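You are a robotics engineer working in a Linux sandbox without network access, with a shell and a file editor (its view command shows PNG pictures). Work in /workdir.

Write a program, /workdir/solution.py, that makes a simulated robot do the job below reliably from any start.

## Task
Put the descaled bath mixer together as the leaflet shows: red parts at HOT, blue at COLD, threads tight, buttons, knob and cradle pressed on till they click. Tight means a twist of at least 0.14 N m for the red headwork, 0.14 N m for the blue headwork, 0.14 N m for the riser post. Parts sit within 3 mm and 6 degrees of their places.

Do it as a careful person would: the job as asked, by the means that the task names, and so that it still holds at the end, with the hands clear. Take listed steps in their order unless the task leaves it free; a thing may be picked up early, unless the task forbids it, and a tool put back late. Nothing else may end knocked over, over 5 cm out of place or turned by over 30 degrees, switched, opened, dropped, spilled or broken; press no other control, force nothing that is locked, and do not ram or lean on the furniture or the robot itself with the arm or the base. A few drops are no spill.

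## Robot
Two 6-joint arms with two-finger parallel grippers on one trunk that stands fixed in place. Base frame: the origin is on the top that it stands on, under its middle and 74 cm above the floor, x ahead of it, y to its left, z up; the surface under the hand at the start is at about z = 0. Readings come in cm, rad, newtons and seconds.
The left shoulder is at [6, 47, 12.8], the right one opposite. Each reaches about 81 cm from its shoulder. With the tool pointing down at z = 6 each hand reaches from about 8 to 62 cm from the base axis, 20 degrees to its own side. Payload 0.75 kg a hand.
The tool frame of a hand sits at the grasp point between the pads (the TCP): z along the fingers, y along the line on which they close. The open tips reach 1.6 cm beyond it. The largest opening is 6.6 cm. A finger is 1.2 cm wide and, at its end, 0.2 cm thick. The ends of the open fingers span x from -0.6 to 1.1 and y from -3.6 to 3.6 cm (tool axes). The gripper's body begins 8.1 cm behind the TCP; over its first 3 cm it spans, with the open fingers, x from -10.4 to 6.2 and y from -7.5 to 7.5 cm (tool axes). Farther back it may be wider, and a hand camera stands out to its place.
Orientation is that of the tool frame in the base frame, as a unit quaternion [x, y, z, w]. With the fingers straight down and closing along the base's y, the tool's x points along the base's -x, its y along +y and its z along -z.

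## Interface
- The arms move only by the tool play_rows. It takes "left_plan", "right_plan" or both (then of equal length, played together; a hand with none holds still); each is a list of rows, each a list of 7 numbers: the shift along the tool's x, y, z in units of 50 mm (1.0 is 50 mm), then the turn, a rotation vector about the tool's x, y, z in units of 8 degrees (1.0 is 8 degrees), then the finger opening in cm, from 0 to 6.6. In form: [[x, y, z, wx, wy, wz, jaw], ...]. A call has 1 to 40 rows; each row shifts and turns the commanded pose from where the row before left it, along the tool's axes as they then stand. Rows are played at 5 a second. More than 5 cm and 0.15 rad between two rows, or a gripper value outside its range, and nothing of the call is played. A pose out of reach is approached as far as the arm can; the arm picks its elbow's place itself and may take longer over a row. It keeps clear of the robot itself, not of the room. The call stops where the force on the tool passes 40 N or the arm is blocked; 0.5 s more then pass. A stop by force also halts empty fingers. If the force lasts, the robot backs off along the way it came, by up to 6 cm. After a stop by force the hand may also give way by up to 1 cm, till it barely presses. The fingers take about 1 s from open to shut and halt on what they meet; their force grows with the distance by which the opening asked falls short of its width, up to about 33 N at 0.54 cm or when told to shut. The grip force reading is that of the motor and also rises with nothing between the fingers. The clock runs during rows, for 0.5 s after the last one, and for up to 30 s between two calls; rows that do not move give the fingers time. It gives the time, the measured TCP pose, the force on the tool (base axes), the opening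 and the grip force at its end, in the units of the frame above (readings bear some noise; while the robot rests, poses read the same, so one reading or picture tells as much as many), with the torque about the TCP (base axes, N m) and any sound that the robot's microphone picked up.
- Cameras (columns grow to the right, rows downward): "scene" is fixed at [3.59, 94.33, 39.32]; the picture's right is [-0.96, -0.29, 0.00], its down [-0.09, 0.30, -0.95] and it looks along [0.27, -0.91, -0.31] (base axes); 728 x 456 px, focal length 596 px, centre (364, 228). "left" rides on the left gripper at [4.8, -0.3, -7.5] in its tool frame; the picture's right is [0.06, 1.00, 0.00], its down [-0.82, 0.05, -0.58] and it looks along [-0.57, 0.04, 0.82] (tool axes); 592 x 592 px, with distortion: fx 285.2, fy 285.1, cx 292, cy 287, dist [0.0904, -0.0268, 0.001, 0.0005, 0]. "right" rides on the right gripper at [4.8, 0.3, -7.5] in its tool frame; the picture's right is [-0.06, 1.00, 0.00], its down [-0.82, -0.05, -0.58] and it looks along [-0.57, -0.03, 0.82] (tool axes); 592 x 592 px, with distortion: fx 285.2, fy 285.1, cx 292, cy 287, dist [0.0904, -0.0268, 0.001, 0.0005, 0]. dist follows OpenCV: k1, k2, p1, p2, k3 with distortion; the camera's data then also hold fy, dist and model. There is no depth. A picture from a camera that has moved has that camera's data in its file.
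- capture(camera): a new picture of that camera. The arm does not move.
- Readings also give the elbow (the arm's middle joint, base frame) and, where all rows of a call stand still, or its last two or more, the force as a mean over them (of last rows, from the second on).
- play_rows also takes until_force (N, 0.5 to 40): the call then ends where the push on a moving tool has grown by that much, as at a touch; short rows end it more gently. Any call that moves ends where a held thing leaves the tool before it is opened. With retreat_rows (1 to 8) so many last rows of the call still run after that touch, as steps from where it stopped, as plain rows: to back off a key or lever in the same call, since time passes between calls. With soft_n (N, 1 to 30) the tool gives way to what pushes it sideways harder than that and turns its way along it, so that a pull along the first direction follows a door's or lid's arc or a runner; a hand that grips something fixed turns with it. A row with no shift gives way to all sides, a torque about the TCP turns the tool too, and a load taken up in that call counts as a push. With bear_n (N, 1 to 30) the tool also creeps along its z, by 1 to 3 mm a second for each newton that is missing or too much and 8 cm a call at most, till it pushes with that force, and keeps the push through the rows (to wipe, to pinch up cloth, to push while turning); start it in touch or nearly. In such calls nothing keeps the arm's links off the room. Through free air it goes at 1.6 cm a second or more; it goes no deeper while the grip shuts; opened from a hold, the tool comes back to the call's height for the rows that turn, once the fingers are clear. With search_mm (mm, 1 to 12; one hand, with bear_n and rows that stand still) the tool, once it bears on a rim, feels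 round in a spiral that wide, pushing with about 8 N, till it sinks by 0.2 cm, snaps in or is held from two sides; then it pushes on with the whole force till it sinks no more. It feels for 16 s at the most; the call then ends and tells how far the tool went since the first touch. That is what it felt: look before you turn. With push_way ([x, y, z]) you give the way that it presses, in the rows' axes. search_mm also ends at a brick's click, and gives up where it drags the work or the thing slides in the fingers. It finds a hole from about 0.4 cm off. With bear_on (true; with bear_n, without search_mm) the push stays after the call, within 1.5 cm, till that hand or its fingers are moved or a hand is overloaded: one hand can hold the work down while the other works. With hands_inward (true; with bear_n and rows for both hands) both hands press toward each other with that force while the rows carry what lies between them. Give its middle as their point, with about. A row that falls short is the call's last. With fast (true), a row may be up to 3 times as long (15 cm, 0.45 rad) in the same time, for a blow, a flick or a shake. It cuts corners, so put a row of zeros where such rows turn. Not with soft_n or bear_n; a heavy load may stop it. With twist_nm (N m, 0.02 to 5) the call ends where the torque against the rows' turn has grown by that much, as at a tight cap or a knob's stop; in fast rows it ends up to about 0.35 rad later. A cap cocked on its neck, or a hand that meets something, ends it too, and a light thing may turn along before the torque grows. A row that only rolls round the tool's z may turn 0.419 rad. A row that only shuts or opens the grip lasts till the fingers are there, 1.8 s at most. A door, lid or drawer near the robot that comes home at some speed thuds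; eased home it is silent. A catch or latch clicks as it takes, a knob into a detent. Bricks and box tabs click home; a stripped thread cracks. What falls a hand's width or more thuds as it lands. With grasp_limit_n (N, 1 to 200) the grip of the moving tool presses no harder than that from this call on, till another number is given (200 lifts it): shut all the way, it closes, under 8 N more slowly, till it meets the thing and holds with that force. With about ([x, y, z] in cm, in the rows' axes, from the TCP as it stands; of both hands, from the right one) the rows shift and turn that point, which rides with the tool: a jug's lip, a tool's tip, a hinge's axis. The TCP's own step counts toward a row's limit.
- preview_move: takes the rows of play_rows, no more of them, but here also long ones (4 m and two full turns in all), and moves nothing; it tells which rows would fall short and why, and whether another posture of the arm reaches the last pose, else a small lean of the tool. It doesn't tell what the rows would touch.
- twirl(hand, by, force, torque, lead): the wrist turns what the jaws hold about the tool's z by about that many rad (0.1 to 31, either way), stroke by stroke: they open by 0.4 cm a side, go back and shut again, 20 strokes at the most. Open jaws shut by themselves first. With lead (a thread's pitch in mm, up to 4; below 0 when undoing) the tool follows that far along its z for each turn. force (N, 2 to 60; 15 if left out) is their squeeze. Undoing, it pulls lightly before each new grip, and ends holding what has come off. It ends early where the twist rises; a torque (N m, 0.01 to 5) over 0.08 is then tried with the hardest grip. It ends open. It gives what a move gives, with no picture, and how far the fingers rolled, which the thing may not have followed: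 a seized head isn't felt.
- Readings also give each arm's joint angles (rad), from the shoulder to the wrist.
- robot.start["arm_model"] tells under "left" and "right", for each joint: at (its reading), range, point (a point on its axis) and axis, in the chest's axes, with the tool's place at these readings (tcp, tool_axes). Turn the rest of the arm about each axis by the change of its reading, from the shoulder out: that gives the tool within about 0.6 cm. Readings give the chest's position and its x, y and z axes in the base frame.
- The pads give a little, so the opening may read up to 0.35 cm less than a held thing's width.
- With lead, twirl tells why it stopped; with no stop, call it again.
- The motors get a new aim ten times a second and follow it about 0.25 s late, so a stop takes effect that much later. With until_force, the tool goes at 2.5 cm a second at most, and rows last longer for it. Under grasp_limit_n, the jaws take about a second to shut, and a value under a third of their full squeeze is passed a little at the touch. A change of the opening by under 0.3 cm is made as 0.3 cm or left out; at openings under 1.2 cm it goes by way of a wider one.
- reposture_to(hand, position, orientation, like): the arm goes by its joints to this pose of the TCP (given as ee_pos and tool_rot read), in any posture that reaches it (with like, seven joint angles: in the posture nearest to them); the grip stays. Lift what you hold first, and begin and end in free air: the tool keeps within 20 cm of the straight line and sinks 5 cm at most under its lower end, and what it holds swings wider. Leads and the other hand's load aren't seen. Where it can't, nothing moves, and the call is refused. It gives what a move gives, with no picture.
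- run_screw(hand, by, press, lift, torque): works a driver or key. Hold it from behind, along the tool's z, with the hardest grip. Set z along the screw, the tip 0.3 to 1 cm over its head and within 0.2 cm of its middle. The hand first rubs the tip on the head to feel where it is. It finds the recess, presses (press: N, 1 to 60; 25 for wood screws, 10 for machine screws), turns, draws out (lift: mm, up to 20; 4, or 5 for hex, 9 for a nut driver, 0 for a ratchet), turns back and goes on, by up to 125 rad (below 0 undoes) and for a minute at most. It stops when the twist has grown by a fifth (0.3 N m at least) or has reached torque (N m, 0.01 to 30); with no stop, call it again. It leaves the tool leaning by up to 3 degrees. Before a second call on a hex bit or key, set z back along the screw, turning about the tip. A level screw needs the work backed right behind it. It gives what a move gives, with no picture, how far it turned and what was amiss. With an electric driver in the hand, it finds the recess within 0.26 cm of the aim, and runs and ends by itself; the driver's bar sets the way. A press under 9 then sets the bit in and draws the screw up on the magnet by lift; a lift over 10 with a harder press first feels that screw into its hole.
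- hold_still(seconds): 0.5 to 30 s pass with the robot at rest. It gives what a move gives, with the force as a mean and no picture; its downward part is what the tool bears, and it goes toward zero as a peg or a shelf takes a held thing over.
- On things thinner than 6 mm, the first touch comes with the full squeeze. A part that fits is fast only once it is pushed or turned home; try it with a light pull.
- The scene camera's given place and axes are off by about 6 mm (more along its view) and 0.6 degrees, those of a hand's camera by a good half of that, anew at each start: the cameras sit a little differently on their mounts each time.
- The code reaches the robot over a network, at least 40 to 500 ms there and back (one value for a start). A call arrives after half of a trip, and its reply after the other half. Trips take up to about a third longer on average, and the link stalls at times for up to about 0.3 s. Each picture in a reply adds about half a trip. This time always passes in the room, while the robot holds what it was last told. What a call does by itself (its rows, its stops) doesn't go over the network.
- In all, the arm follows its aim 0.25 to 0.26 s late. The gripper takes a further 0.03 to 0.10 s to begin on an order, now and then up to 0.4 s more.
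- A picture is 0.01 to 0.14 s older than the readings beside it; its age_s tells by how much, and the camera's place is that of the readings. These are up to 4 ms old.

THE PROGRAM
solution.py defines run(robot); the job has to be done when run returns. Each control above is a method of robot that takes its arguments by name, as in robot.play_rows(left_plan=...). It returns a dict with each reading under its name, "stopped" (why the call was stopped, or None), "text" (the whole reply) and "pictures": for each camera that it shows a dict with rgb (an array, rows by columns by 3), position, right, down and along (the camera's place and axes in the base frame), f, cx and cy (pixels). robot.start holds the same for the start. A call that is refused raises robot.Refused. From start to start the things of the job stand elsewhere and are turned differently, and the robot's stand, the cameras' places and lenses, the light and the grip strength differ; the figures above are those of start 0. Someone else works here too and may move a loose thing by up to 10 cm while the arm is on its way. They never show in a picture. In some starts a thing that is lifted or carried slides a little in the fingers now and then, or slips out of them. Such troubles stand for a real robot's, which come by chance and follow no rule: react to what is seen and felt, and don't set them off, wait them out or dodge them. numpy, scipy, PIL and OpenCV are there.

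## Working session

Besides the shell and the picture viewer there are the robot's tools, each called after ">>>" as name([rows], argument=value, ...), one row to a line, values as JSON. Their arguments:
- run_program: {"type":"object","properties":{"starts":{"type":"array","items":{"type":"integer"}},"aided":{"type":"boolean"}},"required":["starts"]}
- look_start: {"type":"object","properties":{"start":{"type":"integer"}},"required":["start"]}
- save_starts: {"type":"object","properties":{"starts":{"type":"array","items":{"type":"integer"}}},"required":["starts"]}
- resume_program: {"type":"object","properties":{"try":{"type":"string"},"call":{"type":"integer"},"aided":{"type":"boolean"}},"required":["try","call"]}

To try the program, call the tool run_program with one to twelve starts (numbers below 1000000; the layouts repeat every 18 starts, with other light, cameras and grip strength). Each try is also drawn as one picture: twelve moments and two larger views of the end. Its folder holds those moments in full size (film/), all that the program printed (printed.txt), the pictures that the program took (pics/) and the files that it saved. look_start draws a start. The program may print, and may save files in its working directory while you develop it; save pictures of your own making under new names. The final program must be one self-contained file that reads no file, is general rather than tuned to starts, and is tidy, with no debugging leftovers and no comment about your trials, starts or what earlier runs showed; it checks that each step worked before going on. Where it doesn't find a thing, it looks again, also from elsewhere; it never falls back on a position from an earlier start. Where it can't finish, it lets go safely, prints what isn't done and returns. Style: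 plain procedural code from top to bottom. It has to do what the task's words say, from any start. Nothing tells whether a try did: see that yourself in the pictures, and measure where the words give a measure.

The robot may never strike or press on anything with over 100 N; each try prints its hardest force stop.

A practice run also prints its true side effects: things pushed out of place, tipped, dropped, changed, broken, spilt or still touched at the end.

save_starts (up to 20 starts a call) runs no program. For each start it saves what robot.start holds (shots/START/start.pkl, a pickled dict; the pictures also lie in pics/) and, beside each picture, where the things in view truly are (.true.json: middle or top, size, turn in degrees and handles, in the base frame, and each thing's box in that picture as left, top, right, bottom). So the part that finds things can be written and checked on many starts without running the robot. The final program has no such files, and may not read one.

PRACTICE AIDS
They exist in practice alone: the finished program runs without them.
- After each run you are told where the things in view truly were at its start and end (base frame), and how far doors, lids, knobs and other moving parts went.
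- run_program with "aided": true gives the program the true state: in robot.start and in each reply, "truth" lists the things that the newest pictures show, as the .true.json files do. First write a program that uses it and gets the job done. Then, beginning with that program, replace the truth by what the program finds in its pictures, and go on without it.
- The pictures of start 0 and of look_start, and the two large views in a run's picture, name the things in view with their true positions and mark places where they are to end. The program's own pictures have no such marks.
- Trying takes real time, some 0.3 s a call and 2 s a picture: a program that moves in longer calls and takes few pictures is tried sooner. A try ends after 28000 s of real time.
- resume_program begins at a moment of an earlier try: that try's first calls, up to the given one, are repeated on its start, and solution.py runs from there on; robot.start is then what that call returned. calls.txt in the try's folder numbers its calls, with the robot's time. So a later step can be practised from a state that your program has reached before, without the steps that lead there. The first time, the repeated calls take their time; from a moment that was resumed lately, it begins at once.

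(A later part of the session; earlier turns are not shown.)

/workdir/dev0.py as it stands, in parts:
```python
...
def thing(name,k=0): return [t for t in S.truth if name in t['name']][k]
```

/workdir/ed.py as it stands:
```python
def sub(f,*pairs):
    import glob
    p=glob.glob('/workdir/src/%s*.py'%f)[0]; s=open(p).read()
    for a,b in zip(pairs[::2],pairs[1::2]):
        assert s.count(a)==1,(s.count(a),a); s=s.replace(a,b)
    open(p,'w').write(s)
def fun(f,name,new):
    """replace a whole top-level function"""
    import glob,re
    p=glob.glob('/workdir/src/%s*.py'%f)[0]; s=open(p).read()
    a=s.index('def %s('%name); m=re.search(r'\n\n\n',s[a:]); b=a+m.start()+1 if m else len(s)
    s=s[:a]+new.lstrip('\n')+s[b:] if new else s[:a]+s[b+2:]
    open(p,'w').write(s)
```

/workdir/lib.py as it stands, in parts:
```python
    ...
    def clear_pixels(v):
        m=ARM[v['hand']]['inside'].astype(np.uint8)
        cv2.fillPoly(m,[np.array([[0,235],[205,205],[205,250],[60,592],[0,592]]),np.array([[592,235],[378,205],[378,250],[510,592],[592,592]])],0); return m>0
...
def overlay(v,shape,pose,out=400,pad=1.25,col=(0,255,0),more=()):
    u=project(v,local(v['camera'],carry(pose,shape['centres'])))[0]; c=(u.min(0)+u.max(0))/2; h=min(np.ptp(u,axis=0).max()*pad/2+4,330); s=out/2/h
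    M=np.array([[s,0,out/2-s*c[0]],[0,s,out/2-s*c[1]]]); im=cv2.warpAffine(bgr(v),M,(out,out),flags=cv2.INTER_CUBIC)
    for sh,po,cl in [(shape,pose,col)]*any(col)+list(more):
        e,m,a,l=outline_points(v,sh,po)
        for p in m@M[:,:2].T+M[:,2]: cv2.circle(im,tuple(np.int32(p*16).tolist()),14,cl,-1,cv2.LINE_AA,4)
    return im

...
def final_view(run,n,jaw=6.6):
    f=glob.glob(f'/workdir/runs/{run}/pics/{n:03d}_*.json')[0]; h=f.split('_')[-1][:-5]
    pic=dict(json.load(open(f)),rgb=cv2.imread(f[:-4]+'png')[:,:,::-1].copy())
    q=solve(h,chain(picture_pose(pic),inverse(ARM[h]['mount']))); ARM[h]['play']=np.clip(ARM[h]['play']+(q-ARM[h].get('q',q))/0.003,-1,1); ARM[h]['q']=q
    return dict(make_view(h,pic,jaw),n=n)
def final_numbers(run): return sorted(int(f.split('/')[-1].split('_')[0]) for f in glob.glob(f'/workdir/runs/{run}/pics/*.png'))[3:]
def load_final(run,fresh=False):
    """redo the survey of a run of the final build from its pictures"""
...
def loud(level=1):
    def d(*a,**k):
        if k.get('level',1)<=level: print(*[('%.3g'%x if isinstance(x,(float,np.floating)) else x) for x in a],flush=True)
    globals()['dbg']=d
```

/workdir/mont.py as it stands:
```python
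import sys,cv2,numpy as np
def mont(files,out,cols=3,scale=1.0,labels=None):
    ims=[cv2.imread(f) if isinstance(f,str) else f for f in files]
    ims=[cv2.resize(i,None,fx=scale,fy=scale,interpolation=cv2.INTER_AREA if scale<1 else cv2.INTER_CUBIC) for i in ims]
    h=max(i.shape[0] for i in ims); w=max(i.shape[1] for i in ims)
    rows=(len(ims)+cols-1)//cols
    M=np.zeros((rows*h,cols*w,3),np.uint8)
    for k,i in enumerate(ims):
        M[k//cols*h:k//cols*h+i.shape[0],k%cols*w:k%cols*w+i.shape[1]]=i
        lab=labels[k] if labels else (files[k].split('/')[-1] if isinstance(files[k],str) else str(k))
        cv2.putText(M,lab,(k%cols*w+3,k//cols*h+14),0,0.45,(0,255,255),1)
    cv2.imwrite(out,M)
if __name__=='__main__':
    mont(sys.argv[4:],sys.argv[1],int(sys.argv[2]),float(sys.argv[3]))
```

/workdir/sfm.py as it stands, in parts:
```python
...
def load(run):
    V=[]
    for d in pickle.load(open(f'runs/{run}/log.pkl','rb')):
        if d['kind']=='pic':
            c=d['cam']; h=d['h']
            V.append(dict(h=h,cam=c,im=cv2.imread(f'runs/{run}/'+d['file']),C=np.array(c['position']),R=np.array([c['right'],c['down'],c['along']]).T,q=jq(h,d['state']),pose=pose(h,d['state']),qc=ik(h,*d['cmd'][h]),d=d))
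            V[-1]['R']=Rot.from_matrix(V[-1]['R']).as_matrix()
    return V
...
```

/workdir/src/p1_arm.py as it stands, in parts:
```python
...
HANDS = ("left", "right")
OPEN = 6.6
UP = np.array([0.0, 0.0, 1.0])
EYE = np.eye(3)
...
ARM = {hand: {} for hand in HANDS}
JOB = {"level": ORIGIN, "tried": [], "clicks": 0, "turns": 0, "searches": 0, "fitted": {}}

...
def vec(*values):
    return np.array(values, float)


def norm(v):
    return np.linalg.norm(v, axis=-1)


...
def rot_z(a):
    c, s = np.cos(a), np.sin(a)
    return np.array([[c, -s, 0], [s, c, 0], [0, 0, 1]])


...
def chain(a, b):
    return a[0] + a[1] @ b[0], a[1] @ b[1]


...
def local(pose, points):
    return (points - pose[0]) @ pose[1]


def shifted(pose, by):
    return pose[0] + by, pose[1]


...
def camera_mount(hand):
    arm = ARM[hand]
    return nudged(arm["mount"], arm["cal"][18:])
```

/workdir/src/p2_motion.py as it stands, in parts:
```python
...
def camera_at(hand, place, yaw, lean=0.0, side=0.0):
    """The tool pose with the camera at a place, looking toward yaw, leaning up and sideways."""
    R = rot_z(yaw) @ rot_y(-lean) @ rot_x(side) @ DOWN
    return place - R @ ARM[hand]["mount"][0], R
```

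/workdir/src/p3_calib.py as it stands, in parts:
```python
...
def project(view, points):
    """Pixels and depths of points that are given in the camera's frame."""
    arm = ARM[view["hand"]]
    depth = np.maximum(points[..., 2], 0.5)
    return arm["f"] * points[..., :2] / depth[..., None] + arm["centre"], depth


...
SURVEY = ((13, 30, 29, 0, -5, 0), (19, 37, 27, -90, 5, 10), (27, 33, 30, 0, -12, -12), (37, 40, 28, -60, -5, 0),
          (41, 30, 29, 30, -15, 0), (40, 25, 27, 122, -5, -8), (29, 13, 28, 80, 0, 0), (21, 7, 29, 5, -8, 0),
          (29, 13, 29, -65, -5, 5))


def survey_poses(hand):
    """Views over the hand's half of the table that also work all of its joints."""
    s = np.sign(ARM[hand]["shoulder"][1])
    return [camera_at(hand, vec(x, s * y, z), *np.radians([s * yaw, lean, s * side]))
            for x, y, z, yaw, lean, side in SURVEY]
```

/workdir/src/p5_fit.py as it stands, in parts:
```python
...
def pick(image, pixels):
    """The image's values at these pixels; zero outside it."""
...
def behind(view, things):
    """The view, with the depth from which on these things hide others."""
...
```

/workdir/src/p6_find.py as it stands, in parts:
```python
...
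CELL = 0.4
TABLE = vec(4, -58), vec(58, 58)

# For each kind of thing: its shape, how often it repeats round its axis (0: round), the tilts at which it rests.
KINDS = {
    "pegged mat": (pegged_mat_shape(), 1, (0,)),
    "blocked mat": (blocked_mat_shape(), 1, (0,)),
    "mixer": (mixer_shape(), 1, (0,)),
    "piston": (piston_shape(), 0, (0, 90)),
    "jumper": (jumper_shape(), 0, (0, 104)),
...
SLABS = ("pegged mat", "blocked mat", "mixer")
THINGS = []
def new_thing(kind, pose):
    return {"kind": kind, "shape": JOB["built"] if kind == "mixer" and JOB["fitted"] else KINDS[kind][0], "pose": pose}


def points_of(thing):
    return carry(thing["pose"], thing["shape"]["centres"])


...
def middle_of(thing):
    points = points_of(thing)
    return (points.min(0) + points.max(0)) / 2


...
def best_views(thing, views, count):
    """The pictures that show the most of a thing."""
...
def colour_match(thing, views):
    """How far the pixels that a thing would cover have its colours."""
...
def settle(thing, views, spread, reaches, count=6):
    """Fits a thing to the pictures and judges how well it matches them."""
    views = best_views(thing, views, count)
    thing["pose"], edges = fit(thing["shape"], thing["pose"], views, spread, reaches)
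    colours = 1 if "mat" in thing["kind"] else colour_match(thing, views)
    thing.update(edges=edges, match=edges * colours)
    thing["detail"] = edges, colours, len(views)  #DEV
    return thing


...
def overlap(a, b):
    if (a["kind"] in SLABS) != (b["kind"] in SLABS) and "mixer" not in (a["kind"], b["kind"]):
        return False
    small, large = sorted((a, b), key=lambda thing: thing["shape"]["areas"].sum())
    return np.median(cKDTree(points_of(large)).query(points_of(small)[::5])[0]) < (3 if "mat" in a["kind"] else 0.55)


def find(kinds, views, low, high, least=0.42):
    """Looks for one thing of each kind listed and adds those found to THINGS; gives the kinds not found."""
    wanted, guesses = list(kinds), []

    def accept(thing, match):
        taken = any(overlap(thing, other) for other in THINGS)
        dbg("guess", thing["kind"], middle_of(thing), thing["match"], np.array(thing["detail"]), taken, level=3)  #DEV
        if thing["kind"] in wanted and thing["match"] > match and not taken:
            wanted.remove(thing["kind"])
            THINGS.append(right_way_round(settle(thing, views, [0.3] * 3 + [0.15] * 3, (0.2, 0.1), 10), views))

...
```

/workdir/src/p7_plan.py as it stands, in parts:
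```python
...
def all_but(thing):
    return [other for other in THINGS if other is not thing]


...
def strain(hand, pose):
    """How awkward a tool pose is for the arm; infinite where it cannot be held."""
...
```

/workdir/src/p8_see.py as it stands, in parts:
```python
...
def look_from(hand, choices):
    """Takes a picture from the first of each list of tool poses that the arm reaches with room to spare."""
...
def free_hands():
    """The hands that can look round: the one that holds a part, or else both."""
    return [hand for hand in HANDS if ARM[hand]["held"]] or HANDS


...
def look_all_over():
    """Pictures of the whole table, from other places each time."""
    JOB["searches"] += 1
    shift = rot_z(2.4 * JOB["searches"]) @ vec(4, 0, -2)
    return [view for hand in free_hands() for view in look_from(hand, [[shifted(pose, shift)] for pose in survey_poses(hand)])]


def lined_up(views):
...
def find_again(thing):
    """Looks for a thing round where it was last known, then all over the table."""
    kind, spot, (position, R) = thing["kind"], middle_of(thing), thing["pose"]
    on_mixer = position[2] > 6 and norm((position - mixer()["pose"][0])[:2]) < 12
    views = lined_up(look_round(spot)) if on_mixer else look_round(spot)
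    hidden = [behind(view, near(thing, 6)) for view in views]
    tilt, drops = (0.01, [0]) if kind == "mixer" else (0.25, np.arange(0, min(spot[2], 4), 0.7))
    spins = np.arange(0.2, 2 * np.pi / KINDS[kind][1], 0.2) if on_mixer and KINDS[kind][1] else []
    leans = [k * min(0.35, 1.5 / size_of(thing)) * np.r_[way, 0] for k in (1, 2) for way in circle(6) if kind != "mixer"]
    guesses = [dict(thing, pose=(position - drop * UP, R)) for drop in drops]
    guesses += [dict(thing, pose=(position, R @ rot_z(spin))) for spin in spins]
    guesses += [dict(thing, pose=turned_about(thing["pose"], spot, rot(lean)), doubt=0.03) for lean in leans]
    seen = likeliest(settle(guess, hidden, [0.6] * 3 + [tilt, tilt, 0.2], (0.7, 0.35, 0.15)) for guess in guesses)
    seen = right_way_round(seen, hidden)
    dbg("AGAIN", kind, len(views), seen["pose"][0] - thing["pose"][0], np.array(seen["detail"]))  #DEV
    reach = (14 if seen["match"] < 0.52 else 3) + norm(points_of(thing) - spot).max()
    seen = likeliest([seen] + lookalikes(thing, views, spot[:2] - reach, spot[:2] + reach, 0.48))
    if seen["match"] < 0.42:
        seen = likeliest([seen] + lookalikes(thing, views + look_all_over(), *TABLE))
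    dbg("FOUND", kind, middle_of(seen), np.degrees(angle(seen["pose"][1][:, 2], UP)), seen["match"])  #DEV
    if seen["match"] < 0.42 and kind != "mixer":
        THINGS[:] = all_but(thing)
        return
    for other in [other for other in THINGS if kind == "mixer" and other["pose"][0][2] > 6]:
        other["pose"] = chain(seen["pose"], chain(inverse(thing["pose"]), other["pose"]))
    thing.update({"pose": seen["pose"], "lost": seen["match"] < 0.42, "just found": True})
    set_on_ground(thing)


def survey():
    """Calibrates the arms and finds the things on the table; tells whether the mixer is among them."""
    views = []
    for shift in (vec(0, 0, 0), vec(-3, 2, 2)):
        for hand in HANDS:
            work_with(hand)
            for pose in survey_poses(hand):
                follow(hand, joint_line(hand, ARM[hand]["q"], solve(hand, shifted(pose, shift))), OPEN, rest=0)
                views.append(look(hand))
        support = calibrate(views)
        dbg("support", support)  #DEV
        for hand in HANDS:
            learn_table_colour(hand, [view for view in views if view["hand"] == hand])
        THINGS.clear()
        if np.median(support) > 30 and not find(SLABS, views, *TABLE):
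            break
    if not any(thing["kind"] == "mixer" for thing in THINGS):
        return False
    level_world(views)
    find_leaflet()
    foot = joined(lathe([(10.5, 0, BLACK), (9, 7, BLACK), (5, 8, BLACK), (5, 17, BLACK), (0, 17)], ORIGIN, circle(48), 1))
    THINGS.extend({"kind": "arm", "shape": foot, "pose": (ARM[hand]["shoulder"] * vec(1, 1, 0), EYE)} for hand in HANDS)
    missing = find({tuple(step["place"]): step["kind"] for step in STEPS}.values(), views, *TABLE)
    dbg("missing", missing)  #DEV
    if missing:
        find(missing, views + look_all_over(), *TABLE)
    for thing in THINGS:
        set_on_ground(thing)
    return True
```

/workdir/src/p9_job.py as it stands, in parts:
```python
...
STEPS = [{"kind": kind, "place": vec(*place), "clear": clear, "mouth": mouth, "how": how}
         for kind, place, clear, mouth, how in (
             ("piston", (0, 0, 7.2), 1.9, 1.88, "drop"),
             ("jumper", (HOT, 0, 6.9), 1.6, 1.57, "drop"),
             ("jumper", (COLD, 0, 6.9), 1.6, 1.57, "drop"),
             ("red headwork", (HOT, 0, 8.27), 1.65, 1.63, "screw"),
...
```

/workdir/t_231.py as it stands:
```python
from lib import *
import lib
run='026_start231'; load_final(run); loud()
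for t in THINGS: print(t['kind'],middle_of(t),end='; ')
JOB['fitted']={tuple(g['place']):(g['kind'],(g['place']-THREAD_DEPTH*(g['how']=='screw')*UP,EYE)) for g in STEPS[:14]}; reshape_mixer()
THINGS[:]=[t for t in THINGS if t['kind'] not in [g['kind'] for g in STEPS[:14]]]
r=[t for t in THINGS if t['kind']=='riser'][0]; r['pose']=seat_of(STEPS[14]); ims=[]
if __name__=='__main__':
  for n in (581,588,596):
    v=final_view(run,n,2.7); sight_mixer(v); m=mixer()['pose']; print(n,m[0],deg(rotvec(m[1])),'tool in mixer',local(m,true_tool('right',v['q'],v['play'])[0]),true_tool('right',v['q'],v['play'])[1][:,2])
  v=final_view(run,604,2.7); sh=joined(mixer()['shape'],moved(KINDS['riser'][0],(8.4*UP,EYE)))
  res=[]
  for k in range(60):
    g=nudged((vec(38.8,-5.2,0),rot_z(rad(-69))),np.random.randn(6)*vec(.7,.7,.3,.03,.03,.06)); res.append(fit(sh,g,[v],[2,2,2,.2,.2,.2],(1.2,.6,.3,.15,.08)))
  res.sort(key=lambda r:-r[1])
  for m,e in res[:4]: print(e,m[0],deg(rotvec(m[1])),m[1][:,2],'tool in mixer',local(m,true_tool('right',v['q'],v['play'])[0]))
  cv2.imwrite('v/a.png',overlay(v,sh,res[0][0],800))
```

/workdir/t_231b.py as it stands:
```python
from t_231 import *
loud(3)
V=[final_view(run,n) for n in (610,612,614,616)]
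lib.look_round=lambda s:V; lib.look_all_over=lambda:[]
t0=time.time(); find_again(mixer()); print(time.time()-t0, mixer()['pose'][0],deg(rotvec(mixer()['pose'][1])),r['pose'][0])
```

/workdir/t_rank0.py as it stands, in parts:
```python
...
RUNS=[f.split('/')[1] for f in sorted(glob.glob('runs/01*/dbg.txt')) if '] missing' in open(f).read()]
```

```bash
cd /workdir && head -50 o.txt | cut -c1-260; grep guess o.txt | sort -t']' -k2 -g -r | head
```

```text
mixer [36.29 -3.42  4.6 ]; pegged mat [38.39 24.56  1.  ]; blocked mat [ 32.33 -33.17   2.15]; leaflet [58.19 -5.9  12.42]; arm [ 6.01 47.    8.72]; arm [  6.01 -47.     8.72]; handset [ 40.41 -34.47   3.24]; riser [ 32.96 -27.12   6.15]; shroud [38.85 23.05  
likely mixer [40.67 -7.16  0.  ] [0. 0. 1.] 0.397
likely mixer [40.14 -8.24  0.  ] [0. 0. 1.] 0.355
likely mixer [37.22 -8.6   0.  ] [0. 0. 1.] 0.312
likely mixer [40.49 -6.74  0.  ] [0. 0. 1.] 0.29
guess mixer [38.86 -7.11  7.35] 0.00259 [0.21 0.01 4.  ] False
likely mixer [38.32 -4.88  0.  ] [0. 0. 1.] 0.397
likely mixer [37.81 -6.35  0.  ] [0. 0. 1.] 0.343
likely mixer [36.52 -4.14  0.  ] [0. 0. 1.] 0.313
likely mixer [40.81 -4.87  0.  ] [0. 0. 1.] 0.292
guess mixer [37.54 -5.51  7.58] 0.137 [0.54 0.25 4.  ] False
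likely mixer [37.67 -1.66  0.  ] [0. 0. 1.] 0.396
likely mixer [38.32 -1.68  0.  ] [0. 0. 1.] 0.359
likely mixer [39.05 -2.8   0.  ] [0. 0. 1.] 0.315
likely mixer [40.41 -2.87  0.  ] [0. 0. 1.] 0.296
guess mixer [38.48 -3.06  7.32] 0.0021 [0.19 0.01 4.  ] False
likely mixer [40.67 -7.16  0.  ] [0. 0. 1.] 0.397
likely mixer [40.14 -8.24  0.  ] [0. 0. 1.] 0.355
likely mixer [37.22 -8.6   0.  ] [0. 0. 1.] 0.312
likely mixer [40.49 -6.74  0.  ] [0. 0. 1.] 0.29
guess mixer [38.86 -7.11  7.35] 0.00259 [0.21 0.01 4.  ] False
likely mixer [38.32 -4.88  0.  ] [0. 0. 1.] 0.397
likely mixer [37.81 -6.35  0.  ] [0. 0. 1.] 0.343
likely mixer [36.52 -4.14  0.  ] [0. 0. 1.] 0.313
likely mixer [40.81 -4.87  0.  ] [0. 0. 1.] 0.292
guess mixer [37.54 -5.51  7.58] 0.137 [0.54 0.25 4.  ] False
likely mixer [37.67 -1.66  0.  ] [0. 0. 1.] 0.396
likely mixer [38.32 -1.68  0.  ] [0. 0. 1.] 0.359
likely mixer [39.05 -2.8   0.  ] [0. 0. 1.] 0.315
likely mixer [40.41 -2.87  0.  ] [0. 0. 1.] 0.296
guess mixer [38.48 -3.06  7.32] 0.0021 [0.19 0.01 4.  ] False
likely mixer [40.94 -7.84  0.  ] [0. 0. 1.] 0.387
likely mixer [40.72 -7.06  0.  ] [0. 0. 1.] 0.332
likely mixer [42.36 -6.21  0.  ] [0. 0. 1.] 0.303
likely mixer [41.8  -5.45  0.  ] [0. 0. 1.] 0.283
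guess mixer [40.48 -6.08  7.57] 0.00261 [0.2  0.01 4.  ] False
likely mixer [38.72 -2.48  0.  ] [0. 0. 1.] 0.381
likely mixer [36.57 -3.49  0.  ] [0. 0. 1.] 0.343
likely mixer [40.41 -3.27  0.  ] [0. 0. 1.] 0.305
likely mixer [34.75 -3.2   0.  ] [0. 0. 1.] 0.287
likely mixer [39.72 -3.34  0.  ] [0. 0. 1.] 0.269
guess mixer [39.02 -3.84  7.01] 0.00304 [0.2  0.01 4.  ] False
likely mixer [38.94 -6.24  0.  ] [0. 0. 1.] 0.377
likely mixer [40.6  -4.65  0.  ] [0. 0. 1.] 0.341
likely mixer [39.52 -4.26  0.  ] [0. 0. 1.] 0.317
likely mixer [41.16 -5.41  0.  ] [0. 0. 1.] 0.296
likely mixer [41.26 -4.6   0.  ] [0. 0. 1.] 0.264
guess mixer [39.2  -5.03  7.58] 0.00834 [0.28 0.03 4.  ] False
likely mixer [40.67 -7.16  0.  ] [0. 0. 1.] 0.397
likely mixer [40.14 -8.24  0.  ] [0. 0. 1.] 0.355
guess mixer [37.54 -5.51  7.58] 0.138 [0.54 0.25 4.  ] False
guess mixer [37.54 -5.51  7.58] 0.138 [0.54 0.25 4.  ] False
guess mixer [37.54 -5.51  7.58] 0.138 [0.54 0.25 4.  ] False
guess mixer [37.54 -5.51  7.58] 0.138 [0.54 0.25 4.  ] False
guess mixer [37.54 -5.51  7.58] 0.138 [0.54 0.25 4.  ] False
guess mixer [37.54 -5.51  7.58] 0.138 [0.54 0.25 4.  ] False
guess mixer [37.54 -5.51  7.58] 0.138 [0.54 0.25 4.  ] False
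guess mixer [37.54 -5.51  7.58] 0.138 [0.54 0.25 4.  ] False
guess mixer [37.54 -5.51  7.58] 0.137 [0.54 0.25 4.  ] False
guess mixer [37.54 -5.51  7.58] 0.137 [0.54 0.25 4.  ] False
```

```bash
cd /workdir && cat > e1.py <<'EOF'
from ed import *
sub('p1','''"searches": 0, "fitted": {}}''','''"searches": 0, "fitted": {}, "built": None}''')
sub('p6','''JOB["built"] if kind == "mixer" and JOB["fitted"] else''','''JOB["built"] if kind == "mixer" and JOB["built"] else''',
'''    colours = 1 if "mat" in thing["kind"] else colour_match(thing, views)''',
'''    colours = 1 if "mat" in thing["kind"] or thing["shape"] is JOB["built"] else colour_match(thing, views)''')
EOF
python3 e1.py; python3 t_231b.py > o.txt 2>&1; tail -12 o.txt | cut -c1-200; cat t_find2.py
```

```text
guess mixer [31.76 -4.91  7.54] 0.201 [0.2 1.  4. ] False
guess mixer [37.63 12.33  6.68] 0.199 [0.2 1.  3. ] False
guess mixer [36.62 10.32  7.39] 0.198 [0.2 1.  3. ] False
guess mixer [32.19  8.78  7.66] 0.197 [0.2 1.  4. ] False
guess mixer [35.66 -4.23  7.37] 0.193 [0.19 1.   4.  ] False
guess mixer [37.55  2.05  6.84] 0.193 [0.19 1.   4.  ] False
guess mixer [39.88  1.14  7.53] 0.191 [0.19 1.   4.  ] False
guess mixer [35.34 10.44  6.99] 0.176 [0.18 1.   4.  ] False
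guess mixer [33.24 -3.08  7.2 ] 0.167 [0.17 1.   4.  ] False
guess mixer [36.7  -9.53  7.21] 0.158 [0.16 1.   4.  ] False
FOUND mixer [37.54 -5.51  7.58] 0.166 0.529
42.080891132354736 [38.65 -5.09  0.  ] [  0.     0.   -69.06] [38.67 -5.08  8.84]
from t_rank0 import *
import lib
PARTS=list({tuple(step["place"]): step["kind"] for step in STEPS}.values())
N=[0]
def dbg(*a,**k): N[0]+=a[0]=='guess'
lib.dbg=dbg
for run in sys.argv[2:] or [r for r in RUNS if r[:3] not in('012','014')][::-1][int(sys.argv[1])::2]:
    V=survey_of(run); GT=[t for t in THINGS if t['kind'] in PARTS]; THINGS[:]=[t for t in THINGS if t['kind'] not in PARTS]; t=time.process_time(); N[0]=0
    miss=find(PARTS,V,*TABLE); bad=[]
    for g in GT:
        k=g['kind']; c=[(norm(middle_of(g)-middle_of(x)),x) for x in THINGS if x['kind']==k]
        if not c: continue
        d,x=min(c,key=lambda a:a[0]); an=deg(angle(g['pose'][1][:,2],x['pose'][1][:,2]))
        if k=='piston': an=min(an,180-an)
        if d>0.25 or an>7: bad.append('%s %.2f %d (%.2f)'%(k,d,an,x['match']))
    print(run,'missing',miss,'t %.0f n %d'%(time.process_time()-t,N[0]),[(x['kind'],round(float(x['match']),2)) for x in THINGS if x.get('match',1)<0.52],bad,flush=True)
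```

```bash
cd /workdir && grep -h "FOUND" runs/018*/dbg.txt runs/022*/dbg.txt runs/02[345]*/dbg.txt | grep -v "handset" | sed 's/^\[[0-9]* [0-9]*s\] FOUND //' | awk '{print $NF, $0}' | sort -g | cut -c1-70 | head -50 | column -c 200; python3 - <<'EOF'
from lib import *
run='026_start234'; load_final(run)
for h in HANDS: print(ARM[h]['low'],ARM[h]['high'],ARM[h]['shoulder'])
c=JOB['cloud']; c=c[abs(c[:,2])<0.5]; print(np.percentile(c,[0.2,1,99,99.8],axis=0))
EOF
```

```text
[-3.05 -1.82  0.03 -3.05 -1.83 -3.05] [3.05 1.22 3.11 3.05 2.2  3.05] [ 6.  47.  12.8]
[-3.05 -1.82  0.03 -3.05 -1.83 -3.05] [3.05 1.22 3.11 3.05 2.2  3.05] [  6.  -47.   12.8]
[[20.84 10.65 -0.44]
 [20.97 10.77 -0.44]
 [60.   55.86  0.36]
 [60.28 56.87  0.36]]bash: column: command not found
```

```bash
cd /workdir && ls runs/026_start234 runs/026_start234/film | head -40; cat shots/234/pics/*scene*.true.json | python3 -c "
import json,sys
d=json.load(sys.stdin)
for t in (d if isinstance(d,list) else d.get('things',d)): print({k:v for k,v in t.items() if k in('name','middle','top','size')})" | cut -c1-160
```

```text
runs/026_start234:
calls.txt
film
film.png
pics
printed.txt
solution.py
survey.pkl

runs/026_start234/film:
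00_0s.png
01_29s.png
02_73s.png
03_131s.png
04_177s.png
05_230s.png
06_365s.png
07_479s.png
08_607s.png
09_771s.png
10_1072s.png
11_1223s.png
{'name': 'bath mixer body', 'size': [27.0, 15.2, 9.2]}
{'name': 'washer jumper', 'size': [1.8, 1.8, 3.0]}
{'name': 'bell shroud', 'size': [4.1, 4.1, 3.1]}
{'name': 'washer jumper', 'size': [1.8, 1.8, 3.0]}
{'name': 'bell shroud', 'size': [4.1, 4.1, 3.1]}
{'name': 'diverter piston', 'size': [1.6, 1.6, 3.2]}
{'name': 'cross handle', 'size': [5.6, 5.6, 2.0]}
{'name': 'cross handle', 'size': [5.6, 5.6, 2.0]}
{'name': 'shower handset', 'size': [19.9, 5.2, 4.7]}
{'name': 'red headwork', 'size': [2.6, 3.0, 6.8]}
{'name': 'red index button', 'size': [2.1, 2.1, 1.4]}
{'name': 'blue headwork', 'size': [2.6, 3.0, 6.8]}
{'name': 'blue index button', 'size': [2.1, 2.1, 1.4]}
{'name': 'diverter knob', 'size': [2.1, 2.1, 2.2]}
{'name': 'riser post', 'size': [3.6, 3.6, 10.7]}
{'name': 'handset cradle', 'size': [8.2, 4.5, 4.6]}
```

```bash
cd /workdir && grep -h "FOUND" runs/018*/dbg.txt runs/022*/dbg.txt runs/02[345]*/dbg.txt | grep -v "handset" | sed 's/^\[[0-9]* [0-9]*s\] FOUND //' | awk '{print $NF, $0}' | sort -g | cut -c1-70 | head -40
```

```text
0.527 handle [14.16  0.42  0.93] 0.252 0.527
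0.552 cradle [13.79 -0.2   2.06] 0.77 0.552
0.561 cradle [14.11  0.42  2.02] 0.34 0.561
0.574 handle [14.04 -0.18  1.21] 0.865 0.574
0.578 handle [13.94 -0.1   1.04] 1.16 0.578
0.594 handle [13.86 -0.09  1.17] 0.66 0.594
0.602 jumper [40.44 -5.29  8.52] 0.921 0.602
0.61 cradle [14.12  0.05  2.26] 0.279 0.61
0.611 handle [28.03 -9.55 12.6 ] 1.78 0.611
0.611 knob [35.94 28.64  2.1 ] 1.02 0.611
0.613 handle [13.99 -0.02  1.2 ] 1.52 0.613
0.622 shroud [27.51 19.69  2.4 ] 0.898 0.622
0.625 handle [13.98 -0.07  1.16] 0.657 0.625
0.627 handle [13.99  0.33  1.1 ] 3.25 0.627
0.63 cradle [14.09  0.08  2.09] 0.462 0.63
0.631 handle [14.09 -0.11  0.98] 1.65 0.631
0.636 handle [13.94 -0.1   1.3 ] 1.6 0.636
0.641 handle [ 35.04 -15.91   1.12] 0.13 0.641
0.648 handle [14.04 -0.08  1.3 ] 1.78 0.648
0.65 handle [13.98 -8.07  1.09] 0.0661 0.65
0.653 piston [28.15  6.37  8.83] 2.39 0.653
0.654 jumper [39.79 12.46  8.58] 0.969 0.654
0.659 red headwork [13.87  1.99  1.28] 88.9 0.659
0.663 blue headwork [14.37  6.57  1.62] 74.3 0.663
0.663 cradle [13.96  0.02  2.13] 0.634 0.663
0.665 riser [13.79  0.04  1.71] 95.1 0.665
0.668 jumper [35.8  -7.58  8.68] 0.501 0.668
0.67 handle [13.86 -0.04  1.02] 1.64 0.67
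0.671 riser [ 33.85 -17.34   2.36] 100 0.671
0.673 handle [21.33 -4.96  1.01] 180 0.673
0.674 blue button [18.38 17.22  0.83] 1.58 0.674
0.674 handle [14.07 -0.12  0.97] 0.998 0.674
0.675 cradle [14.02  0.04  2.18] 0.166 0.675
0.676 handle [14.02 -0.16  1.04] 0.354 0.676
0.676 handle [21.32 -4.97  1.04] 179 0.676
0.679 handle [13.94  0.07  1.04] 1.24 0.679
0.68 riser [28.81  0.55 14.08] 0.242 0.68
0.681 handle [21.32 -4.97  1.03] 179 0.681
0.683 cradle [14.21 -3.99  2.5 ] 0.432 0.683
0.683 handle [21.31 -4.97  1.06] 179 0.683
```

View /workdir/runs/026_start234/film.png

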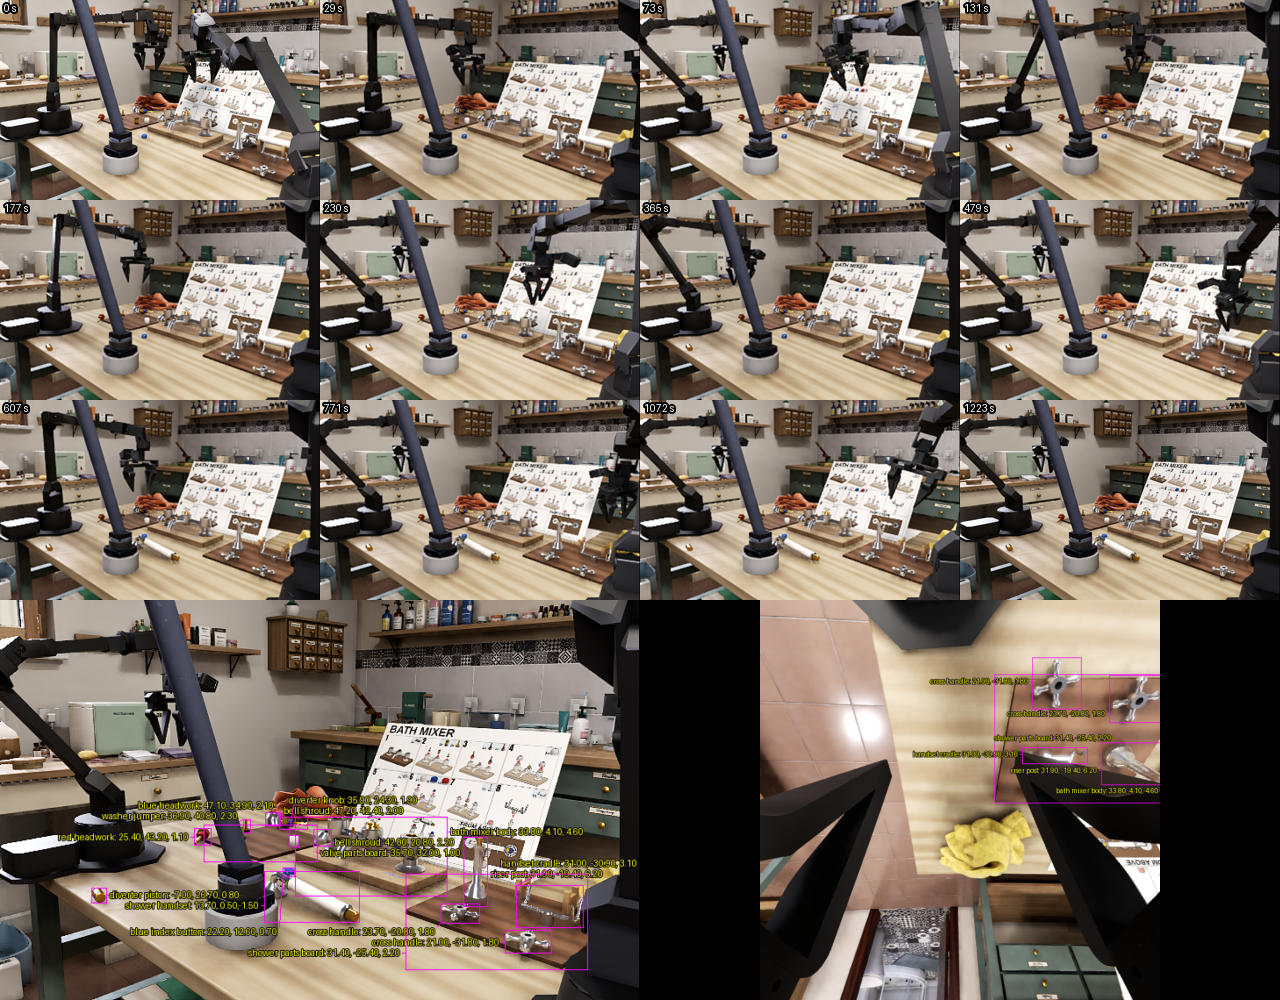

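```bash
cd /workdir && cat > t_rear.py <<'EOF'
from lib import *
run='026_start234'; load_final(run)
REAR=((20,24,28,180,-5,0),(4,27,28,-100,-5,0),(8,12,28,130,-5,0),(16,10,28,-150,-5,0))
g=np.mgrid[-10:62:4,-56:57:4,0:1].transpose(1,2,3,0)[:,:,0]*1.0
def cover(L):
    n=np.zeros(g.shape[:2],int)
    for h in HANDS:
        s=np.sign(ARM[h]['shoulder'][1])
        for x,y,z,yaw,lean,side in L:
            p=camera_at(h,vec(x,s*y,z),*rad([s*yaw,lean,s*side]))
            if L is REAR: print(h,(x,y),[round(float(strain(h,shifted(p,rot_z(2.4*k)@vec(4,0,-2)))),1) for k in range(1,8)])
            v={'hand':h,'jaw':OPEN,'camera':chain(p,camera_mount(h))}; q=local(v['camera'],g)
            n+=pick(clear_pixels(v),project(v,q)[0])&(norm(q)<42)&(q[...,2]>1)
    return n
a=cover(SURVEY); b=cover(REAR)
for i in range(len(a))[::-1]: print('%4d'%g[i,0,0],''.join('%2d'%k for k in a[i][::-1]),'   ',''.join('%2d'%k for k in (a+b)[i][::-1]))
EOF
python3 t_rear.py
```

```text
left (20, 24) [0.1, 0.1, 0.1, 0.1, 0.1, 0.1, 0.1]
left (4, 27) [0.0, 0.0, 0.0, 0.0, 0.0, 0.0, 0.0]
left (8, 12) [0.1, 0.1, 0.1, 0.1, 0.1, 0.1, 0.1]
left (16, 10) [0.1, 0.1, 0.1, 0.1, 0.1, 0.1, 0.1]
right (20, 24) [0.1, 0.1, 0.1, 0.1, 0.1, 0.1, 0.1]
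right (4, 27) [0.0, 0.0, 0.0, 0.0, 0.0, 0.0, 0.0]
right (8, 12) [0.1, 0.1, 0.1, 0.1, 0.1, 0.1, 0.1]
right (16, 10) [0.1, 0.1, 0.1, 0.1, 0.1, 0.1, 0.1]
  58  0 2 3 3 2 2 2 2 1 2 1 1 0 0 0 0 0 1 1 3 1 2 2 2 3 3 3 1 0      0 2 3 3 2 2 2 2 1 2 1 1 0 0 0 0 0 1 1 3 1 2 2 2 3 3 3 1 0
  54  1 2 2 4 4 3 4 4 3 3 4 1 0 0 2 1 1 2 4 3 4 4 4 3 4 3 3 2 1      1 2 2 4 4 3 4 4 3 3 4 1 0 0 2 1 1 2 4 3 4 4 4 3 4 3 3 2 1
  50  2 2 2 3 4 4 5 5 3 5 6 5 3 3 4 3 4 4 5 5 5 5 5 4 4 4 2 2 1      2 2 2 3 4 4 5 5 3 5 6 5 3 3 4 3 4 4 5 5 5 5 5 4 4 4 2 2 1
  46  0 1 2 3 3 6 5 6 7 6 6 5 5 4 4 4 5 6 6 6 6 6 5 6 3 2 2 1 0      0 1 2 3 3 6 5 6 7 6 6 5 5 4 4 4 5 6 6 6 6 6 5 6 3 2 2 1 0
  42  0 1 2 2 5 7 7 6 8 7 6 6 5 3 4 3 5 6 5 8 8 6 7 7 6 2 2 0 0      0 1 2 2 5 7 7 6 8 7 6 6 5 3 4 3 5 6 5 8 8 6 7 7 6 2 2 0 0
  38  1 1 2 3 5 7 7 7 9 8 7 6 3 3 4 3 4 6 7 8 8 7 7 7 5 4 2 1 1      1 1 2 3 5 7 7 7 9 8 7 6 3 3 4 3 4 6 7 8 8 7 7 7 5 4 2 1 1
  34  1 2 2 5 5 7 7 6 6 9 7 6 4 3 4 3 4 6 7 8 6 7 7 7 5 4 2 3 2      1 2 2 5 5 7 7 6 6 9 7 6 4 3 4 3 4 6 7 8 6 7 7 7 5 4 2 3 2
  30  1 3 3 5 6 7 7 6 5 6 8 7 6 5 4 3 6 7 8 6 7 7 7 7 6 3 3 3 1      1 3 3 5 6 7 7 6 5 6 9 8 6 6 6 4 6 8 8 6 7 7 7 7 6 3 3 3 1
  26  0 2 3 4 6 8 7 6 7 5 7 6 5 4 2 4 6 6 7 6 7 6 7 8 6 3 3 1 1      0 2 3 4 6 8 7 7 9 7 9 9 7 7 4 7 8 9 9 810 7 8 8 6 3 3 1 1
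  22  1 1 3 4 5 6 6 6 7 6 7 7 6 5 4 4 6 7 8 7 7 6 6 6 5 4 3 1 1      1 1 3 5 6 7 8 910101010 9 8 6 7 910111110 9 8 8 6 5 3 1 1
  18  1 1 2 3 4 4 5 5 5 6 6 7 6 4 4 5 6 7 5 6 7 5 4 3 4 3 1 1 1      1 1 2 4 5 5 7 8 8 91110 9 7 8 8 910 9 910 8 7 5 5 4 2 1 1
  14  0 1 1 2 2 2 2 4 4 3 4 4 5 3 4 3 4 5 3 3 4 4 2 2 2 1 1 1 0      0 1 2 3 3 3 4 7 8 7 7 7 8 710 6 7 8 7 7 8 7 5 3 3 2 2 1 0
  10  0 1 1 1 1 2 2 3 3 2 2 2 0 0 0 0 1 2 2 2 4 3 2 2 1 1 1 1 0      0 1 2 2 2 2 4 6 7 6 6 5 3 5 6 5 5 5 6 6 8 6 4 3 2 2 2 1 0
   6  0 0 1 1 1 1 1 2 2 1 0 0 0 0 0 0 0 0 0 1 2 2 3 2 1 1 1 0 0      0 0 1 1 1 1 3 6 6 5 4 5 4 4 4 5 4 4 4 5 6 5 5 2 1 1 1 0 0
   2  0 0 0 0 0 0 0 2 1 0 0 0 0 0 0 0 0 0 0 1 1 1 0 0 0 0 0 0 0      0 0 0 0 1 1 3 6 5 4 5 4 4 4 6 5 4 4 5 5 5 5 3 1 1 0 0 0 0
  -2  0 0 0 0 0 0 0 0 0 0 0 0 0 0 0 0 0 0 0 1 0 0 0 0 0 0 0 0 0      0 0 0 0 1 2 3 4 4 4 3 4 5 5 6 5 4 4 3 5 4 4 3 2 1 0 0 0 0
  -6  0 0 0 0 0 0 0 0 0 0 0 0 0 0 0 0 0 0 0 0 0 0 0 0 0 0 0 0 0      0 0 0 0 1 2 3 3 3 2 3 3 5 5 6 5 5 4 3 3 4 4 3 2 0 0 0 0 0
 -10  0 0 0 0 0 0 0 0 0 0 0 0 0 0 0 0 0 0 0 0 0 0 0 0 0 0 0 0 0      0 0 0 0 0 1 3 3 3 3 2 0 3 4 6 4 3 0 1 3 3 3 2 1 0 0 0 0 0
```

```bash
cd /workdir && cat > e1.py <<'EOF'
from ed import *
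sub('p3','''          (29, 13, 29, -65, -5, 5))
''','''          (29, 13, 29, -65, -5, 5))
REARWARD = ((16, 10, 28, -150, -5, 0), (4, 27, 28, -100, -5, 0), (8, 12, 28, 130, -5, 0), (20, 24, 28, 180, -5, 0))
''','''def survey_poses(hand):
    """Views over the hand's half of the table that also work all of its joints."""''',
'''def survey_poses(hand, stances):
    """Views over the hand's half of the table that also work all of its joints."""''',
'''            for x, y, z, yaw, lean, side in SURVEY]''','''            for x, y, z, yaw, lean, side in stances]''')
sub('p6','''TABLE = vec(4, -58), vec(58, 58)
''','''WORK_AREA = vec(4, -58), vec(58, 58)
TABLE = vec(-12, -58), vec(58, 58)
''','''def find(kinds, views''','''def in_sight(thing, views):
    """Whether two pictures show a fair share of a thing past the known things."""
    shares = []
    for view in views:
        pixels, depth = project(view, local(view["camera"], points_of(thing)[::3]))
        shares.append((pick(clear_pixels(view), pixels) & (depth < pick(view["depth"], pixels) + 1.5)).mean())
    return min(sorted(shares)[-2:]) > 0.3


def find(kinds, views''','''        if thing["kind"] in wanted and thing["match"] > match and not taken:''',
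'''        if thing["kind"] in wanted and thing["match"] > match and not taken and in_sight(thing, views):''')
sub('p8','''    return [view for hand in free_hands() for view in look_from(hand, [[shifted(pose, shift)] for pose in survey_poses(hand)])]
''','''    return [view for hand in free_hands()
            for view in look_from(hand, [[shifted(pose, shift)] for pose in survey_poses(hand, SURVEY + REARWARD)])]
''','''spot[:2] + reach, 0.48))''','''spot[:2] + reach, 0.51))''',
'''            for pose in survey_poses(hand):''','''            for pose in survey_poses(hand, SURVEY):''',
'''not find(SLABS, views, *TABLE)''','''not find(SLABS, views, *WORK_AREA)''',
'''for step in STEPS}.values(), views, *TABLE)''','''for step in STEPS}.values(), views, *WORK_AREA)''',
'''    if seen["match"] < 0.42 and kind != "mixer":
        THINGS[:] = all_but(thing)
        return
''','''    if seen["match"] < 0.42:
        THINGS[:] = THINGS if kind == "mixer" else all_but(thing)
        return
''','''"lost": seen["match"] < 0.42, "just found": True''','''"lost": False, "just found": True''')
EOF
python3 e1.py; sed -i 's/\*TABLE/*WORK_AREA/' t_find2.py; cat t_rank0.py; cat > t_234.py <<'EOF'
from lib import *
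import lib
run='026_start234'; load_final(run); loud(1)
THINGS[:]=[t for t in THINGS if t['kind']!='piston']
N=[n for n in final_numbers(run) if n>=74]
S=set()
def d(*a,**k):
    if a[0]=='guess' and a[3]>0.36 and str(a[2]) not in S: S.add(str(a[2])); print(*a)
lib.dbg=d
f=lib.in_sight
def g(t,views):
    sh=[]
    for view in views:
        pixels, depth = project(view, local(view["camera"], points_of(t)[::3]))
        sh.append(((pick(clear_pixels(view), pixels) & (depth < pick(view["depth"], pixels) + 1.5)).mean().round(2),depth.mean().round()))
    print('  in sight',middle_of(t),[tuple(map(float,x)) for x in sorted(sh)[-6:]]); return f(t,views)
lib.in_sight=g
for a,b in ((0,18),(18,54)):
    V=[final_view(run,n) for n in N[a:b]]; t0=time.time(); m=find(['piston'],V,*TABLE); print(a,b,m,time.time()-t0)
    if not m:
        t=THINGS.pop(); print(middle_of(t)); mont([overlay(v,t['shape'],t['pose'],300,3) for v in best_views(t,V,5)],'v/a.png',5)
EOF
python3 t_234.py 2>&1 | cut -c1-220
```

```text
"""cache calibrated survey views + reference things"""
from lib import *
def survey_of(run):
    R={r[0]:r for r in boot(run)}; JOB['level']=ORIGIN; V=[]
    for n,kind,k in stashes(run):
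        if kind=='view' and k['tag']=='survey':
            h=k['hand']; ARM[h]['play']=k['play']; V.append(make_view(h,with_rgb(run,R[n][3])['pictures'][h],k['jaw']))
    f=f'/workdir/runs/{run}/cal3.pkl'
    if not os.path.exists(f):
        calibrate(V); pickle.dump(({h:ARM[h]['cal'] for h in HANDS},[v['camera'] for v in V],JOB['cloud']),open(f,'wb'))
    cal,cams,cloud=pickle.load(open(f,'rb'))
    S=[k for n,kind,k in stashes(run) if kind=='view' and k['tag']=='look']; k=next(k for k,k2 in zip(S,S[1:]) if k2['held'])
    for h in HANDS: ARM[h]['cal']=cal[h]
    JOB['level']=k['level']; JOB['cloud']=carry(k['level'],cloud)
    for v,c in zip(V,cams): v['camera']=chain(k['level'],c); v.pop('clear',None)
    for h in HANDS: learn_table_colour(h,[v for v in V if v['hand']==h])
    THINGS[:]=[new_thing(a,p) for a,p in k['things'] if a in KINDS]
    for t in truth(run.split('start')[1]):
        kind={'riser post':'riser','bell shroud':'shroud'}.get(t['name'])
        if kind and t['tilt']<5 and not any(x['kind']==kind and norm(middle_of(x)-t['centre'])<2 for x in THINGS):
            THINGS.append(settle(new_thing(kind,(vec(*t['centre'][:2],t['foot_top_z'][0]),EYE)),V,[.5]*3+[.02]*3,(.8,.4,.15)))
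    find_leaflet()
    foot = joined(lathe([(10.5, 0, BLACK), (9, 7, BLACK), (5, 8, BLACK), (5, 17, BLACK), (0, 17)], ORIGIN, circle(48), 1))
    THINGS.extend({"kind": "arm", "shape": foot, "pose": (ARM[hand]["shoulder"] * vec(1, 1, 0), EYE)} for hand in HANDS)
    return V
RUNS=[f.split('/')[1] for f in sorted(glob.glob('runs/01*/dbg.txt')) if '] missing' in open(f).read()]
guess piston [ 44.74 -33.78   1.63] 0.4808399880273803 [0.48 1.   5.  ] False
guess piston [ 50.64 -31.28   0.88] 0.40361121949952744 [0.44 0.92 5.  ] False
guess piston [ 39.12 -24.64   2.39] 0.4320905723152936 [0.48 0.91 5.  ] False
guess piston [ 40.08 -24.74   2.35] 0.4271802479237951 [0.49 0.88 5.  ] False
  in sight [ 44.74 -33.78   1.63] [(1.0, 25.0), (1.0, 26.0), (1.0, 27.0), (1.0, 32.0), (1.0, 48.0), (1.0, 56.0)]
0 18 [] 32.02813649177551
[ 44.75 -33.8    1.61]
guess piston [ 44.83 -33.89   1.1 ] 0.47334941112887235 [0.47 1.   5.  ] False
guess piston [ 44.61 -35.2    1.4 ] 0.3650382819430121 [0.37 1.   5.  ] False
guess piston [ 38.15 -33.21   1.95] 0.46551185659446026 [0.76 0.61 5.  ] False
guess piston [ 38.45 -32.27   0.45] 0.3618413215594731 [0.52 0.7  5.  ] False
guess piston [ 46.13 -37.17   0.28] 0.37389666654545006 [0.37 1.   5.  ] False
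  in sight [ 44.83 -33.89   1.1 ] [(1.0, 30.0), (1.0, 32.0), (1.0, 35.0), (1.0, 44.0), (1.0, 47.0), (1.0, 53.0)]
18 54 [] 43.81349277496338
[ 44.81 -33.87   1.05]
```

```bash
cd /workdir && cat > t_tmp.py <<'EOF'
from lib import *
run='026_start234'; load_final(run)
THINGS[:]=[t for t in THINGS if t['kind']!='piston']
N=[n for n in final_numbers(run) if n>=74]
V=[behind(final_view(run,n),[t for t in THINGS if t['kind'] in KINDS]) for n in N[18:54]]
for p in ((38.15,-33.21,1.95),(38.45,-32.27,0.45),(39.12,-24.64,2.39)):
    t=new_thing('piston',(vec(*p)-1.6*UP,EYE)); sh=[]
    for view in V:
        pixels, depth = project(view, local(view["camera"], points_of(t)[::3]))
        sh.append(((pick(clear_pixels(view), pixels) & (depth < pick(view["depth"], pixels) + 1.5)).mean().round(2),depth.mean().round()))
    print(p,in_sight(t,V),in_sight(t,best_views(t,V,5)),[tuple(map(float,x)) for x in sorted(sh)[-8:]])
h=[t for t in THINGS if t['kind']=='handset'][0]; print(h['pose'][0],middle_of(h),h['pose'][1][:,0])
EOF
python3 t_tmp.py
```

```text
(38.15, -33.21, 1.95) True False [(0.77, 41.0), (0.78, 29.0), (0.83, 67.0), (0.87, 63.0), (0.96, 34.0), (0.96, 34.0), (0.97, 26.0), (0.98, 21.0)]
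(38.45, -32.27, 0.45) True False [(0.88, 45.0), (0.92, 42.0), (1.0, 22.0), (1.0, 28.0), (1.0, 35.0), (1.0, 36.0), (1.0, 63.0), (1.0, 68.0)]
(39.12, -24.64, 2.39) True False [(0.68, 30.0), (0.72, 38.0), (0.72, 40.0), (0.75, 21.0), (0.78, 57.0), (0.86, 26.0), (0.88, 33.0), (0.89, 34.0)]
[ 39.15 -28.83   4.4 ] [ 40.07 -27.11   3.23] [-0.08 -1.   -0.  ]
```

```bash
cd /workdir && cat > e1.py <<'EOF'
from ed import *
fun('p6','in_sight','')
fun('p6','best_views','''
def shown_share(points, view):
    """The share of these points that a picture shows past the fingers and the known things."""
    pixels, depth = project(view, local(view["camera"], points))
    cover = pick(view["depth"], pixels) if "depth" in view else np.inf
    return (pick(clear_pixels(view), pixels) & (depth < cover + 1.5)).mean()


def best_views(thing, views, count):
    """The pictures that show the most of a thing."""
    points = points_of(thing)[::9]
    worth = [shown_share(points, view) ** 2 / norm(points.mean(0) - view["camera"][0]) for view in views]
    return [views[k] for k in np.argsort(worth)[::-1][:count] if worth[k] > 0.1 * max(worth)]
''')
sub('p6','''        if thing["kind"] in wanted and thing["match"] > match and not taken and in_sight(thing, views):''',
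'''        if thing["kind"] in wanted and thing["match"] > match and shown > 0.4 and not taken:''',
'''        taken = any(overlap(thing, other) for other in THINGS)
''','''        taken = any(overlap(thing, other) for other in THINGS)
        shown = max(shown_share(points_of(thing)[::9], view) for view in views)
''')
EOF
python3 e1.py; sed -i '/^f=lib.in_sight/,/^lib.in_sight=g/d' t_234.py; (python3 t_234.py 2>&1 | cut -c1-220) & 
sed -i "s#runs/01\*/dbg.txt#runs/0[12][82]*/dbg.txt#" t_rank0.py; python3 -c "
from t_rank0 import *; print(RUNS)"; wait
```

```text
['012_start18', '012_start21', '012_start26', '012_start33', '012_start35', '012_start50', '018_start1021', '018_start192', '018_start193', '018_start194', '018_start195', '018_start196', '018_start197', '018_start200', '018_start2031', '018_start204', '018_start206', '018_start3040', '022_start216', '022_start217', '022_start218', '022_start219', '022_start220', '022_start221', '022_start222', '022_start223', '022_start224', '022_start225', '022_start226', '022_start227']
guess piston [ 44.82 -33.78   1.4 ] 0.4844289822971055 [0.48 1.   5.  ] False
guess piston [ 50.64 -31.28   0.88] 0.40361121949952744 [0.44 0.92 5.  ] False
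guess piston [ 40.03 -24.82   2.35] 0.43135898705031633 [0.49 0.89 5.  ] False
0 18 [] 30.21881937980652
[ 44.78 -33.8    1.49]
guess piston [ 44.83 -33.89   1.1 ] 0.47334941112887235 [0.47 1.   5.  ] False
guess piston [ 44.61 -35.2    1.4 ] 0.3650382819430121 [0.37 1.   5.  ] False
guess piston [ 37.5  -32.13   2.41] 0.3833942226698032 [0.46 0.83 5.  ] False
guess piston [ 39.01 -32.43   2.7 ] 0.46003047354800924 [0.48 0.97 5.  ] False
guess piston [ 46.13 -37.17   0.28] 0.37389666654545006 [0.37 1.   5.  ] False
18 54 [] 43.15036654472351
[ 44.81 -33.87   1.05]
```

```bash
cd /workdir && (python3 t_find2.py 0 > o0.txt 2>&1 &) ; python3 t_find2.py 1 > o1.txt 2>&1; sleep 20; cat o0.txt o1.txt | cut -c1-250
```

```text
022_start227 missing [] t 12 n 32 [] []
022_start225 missing [] t 13 n 30 [] []
022_start223 missing [] t 24 n 54 [] []
022_start221 missing [] t 14 n 32 [] []
022_start219 missing [] t 13 n 32 [] []
022_start217 missing [] t 26 n 60 [] ['jumper 0.27 0 (0.68)']
018_start3040 missing [] t 22 n 48 [] []
018_start204 missing [] t 12 n 34 [] []
018_start200 missing [] t 24 n 52 [] []
018_start196 missing [] t 13 n 32 [] []
018_start194 missing [] t 17 n 38 [] []
018_start192 missing [] t 18 n 38 [] []
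022_start226 missing [] t 11 n 34 [] []
022_start224 missing [] t 18 n 38 [] []
022_start222 missing [] t 17 n 38 [] []
022_start220 missing [] t 17 n 40 [] []
022_start218 missing [] t 27 n 54 [] []
022_start216 missing [] t 20 n 44 [] []
018_start206 missing [] t 12 n 34 [] []
018_start2031 missing [] t 19 n 46 [] []
018_start197 missing [] t 19 n 42 [] []
018_start195 missing [] t 24 n 62 [] ['piston 28.77 88 (0.71)']
018_start193 missing [] t 12 n 32 [] []
018_start1021 missing [] t 16 n 38 [] []
```

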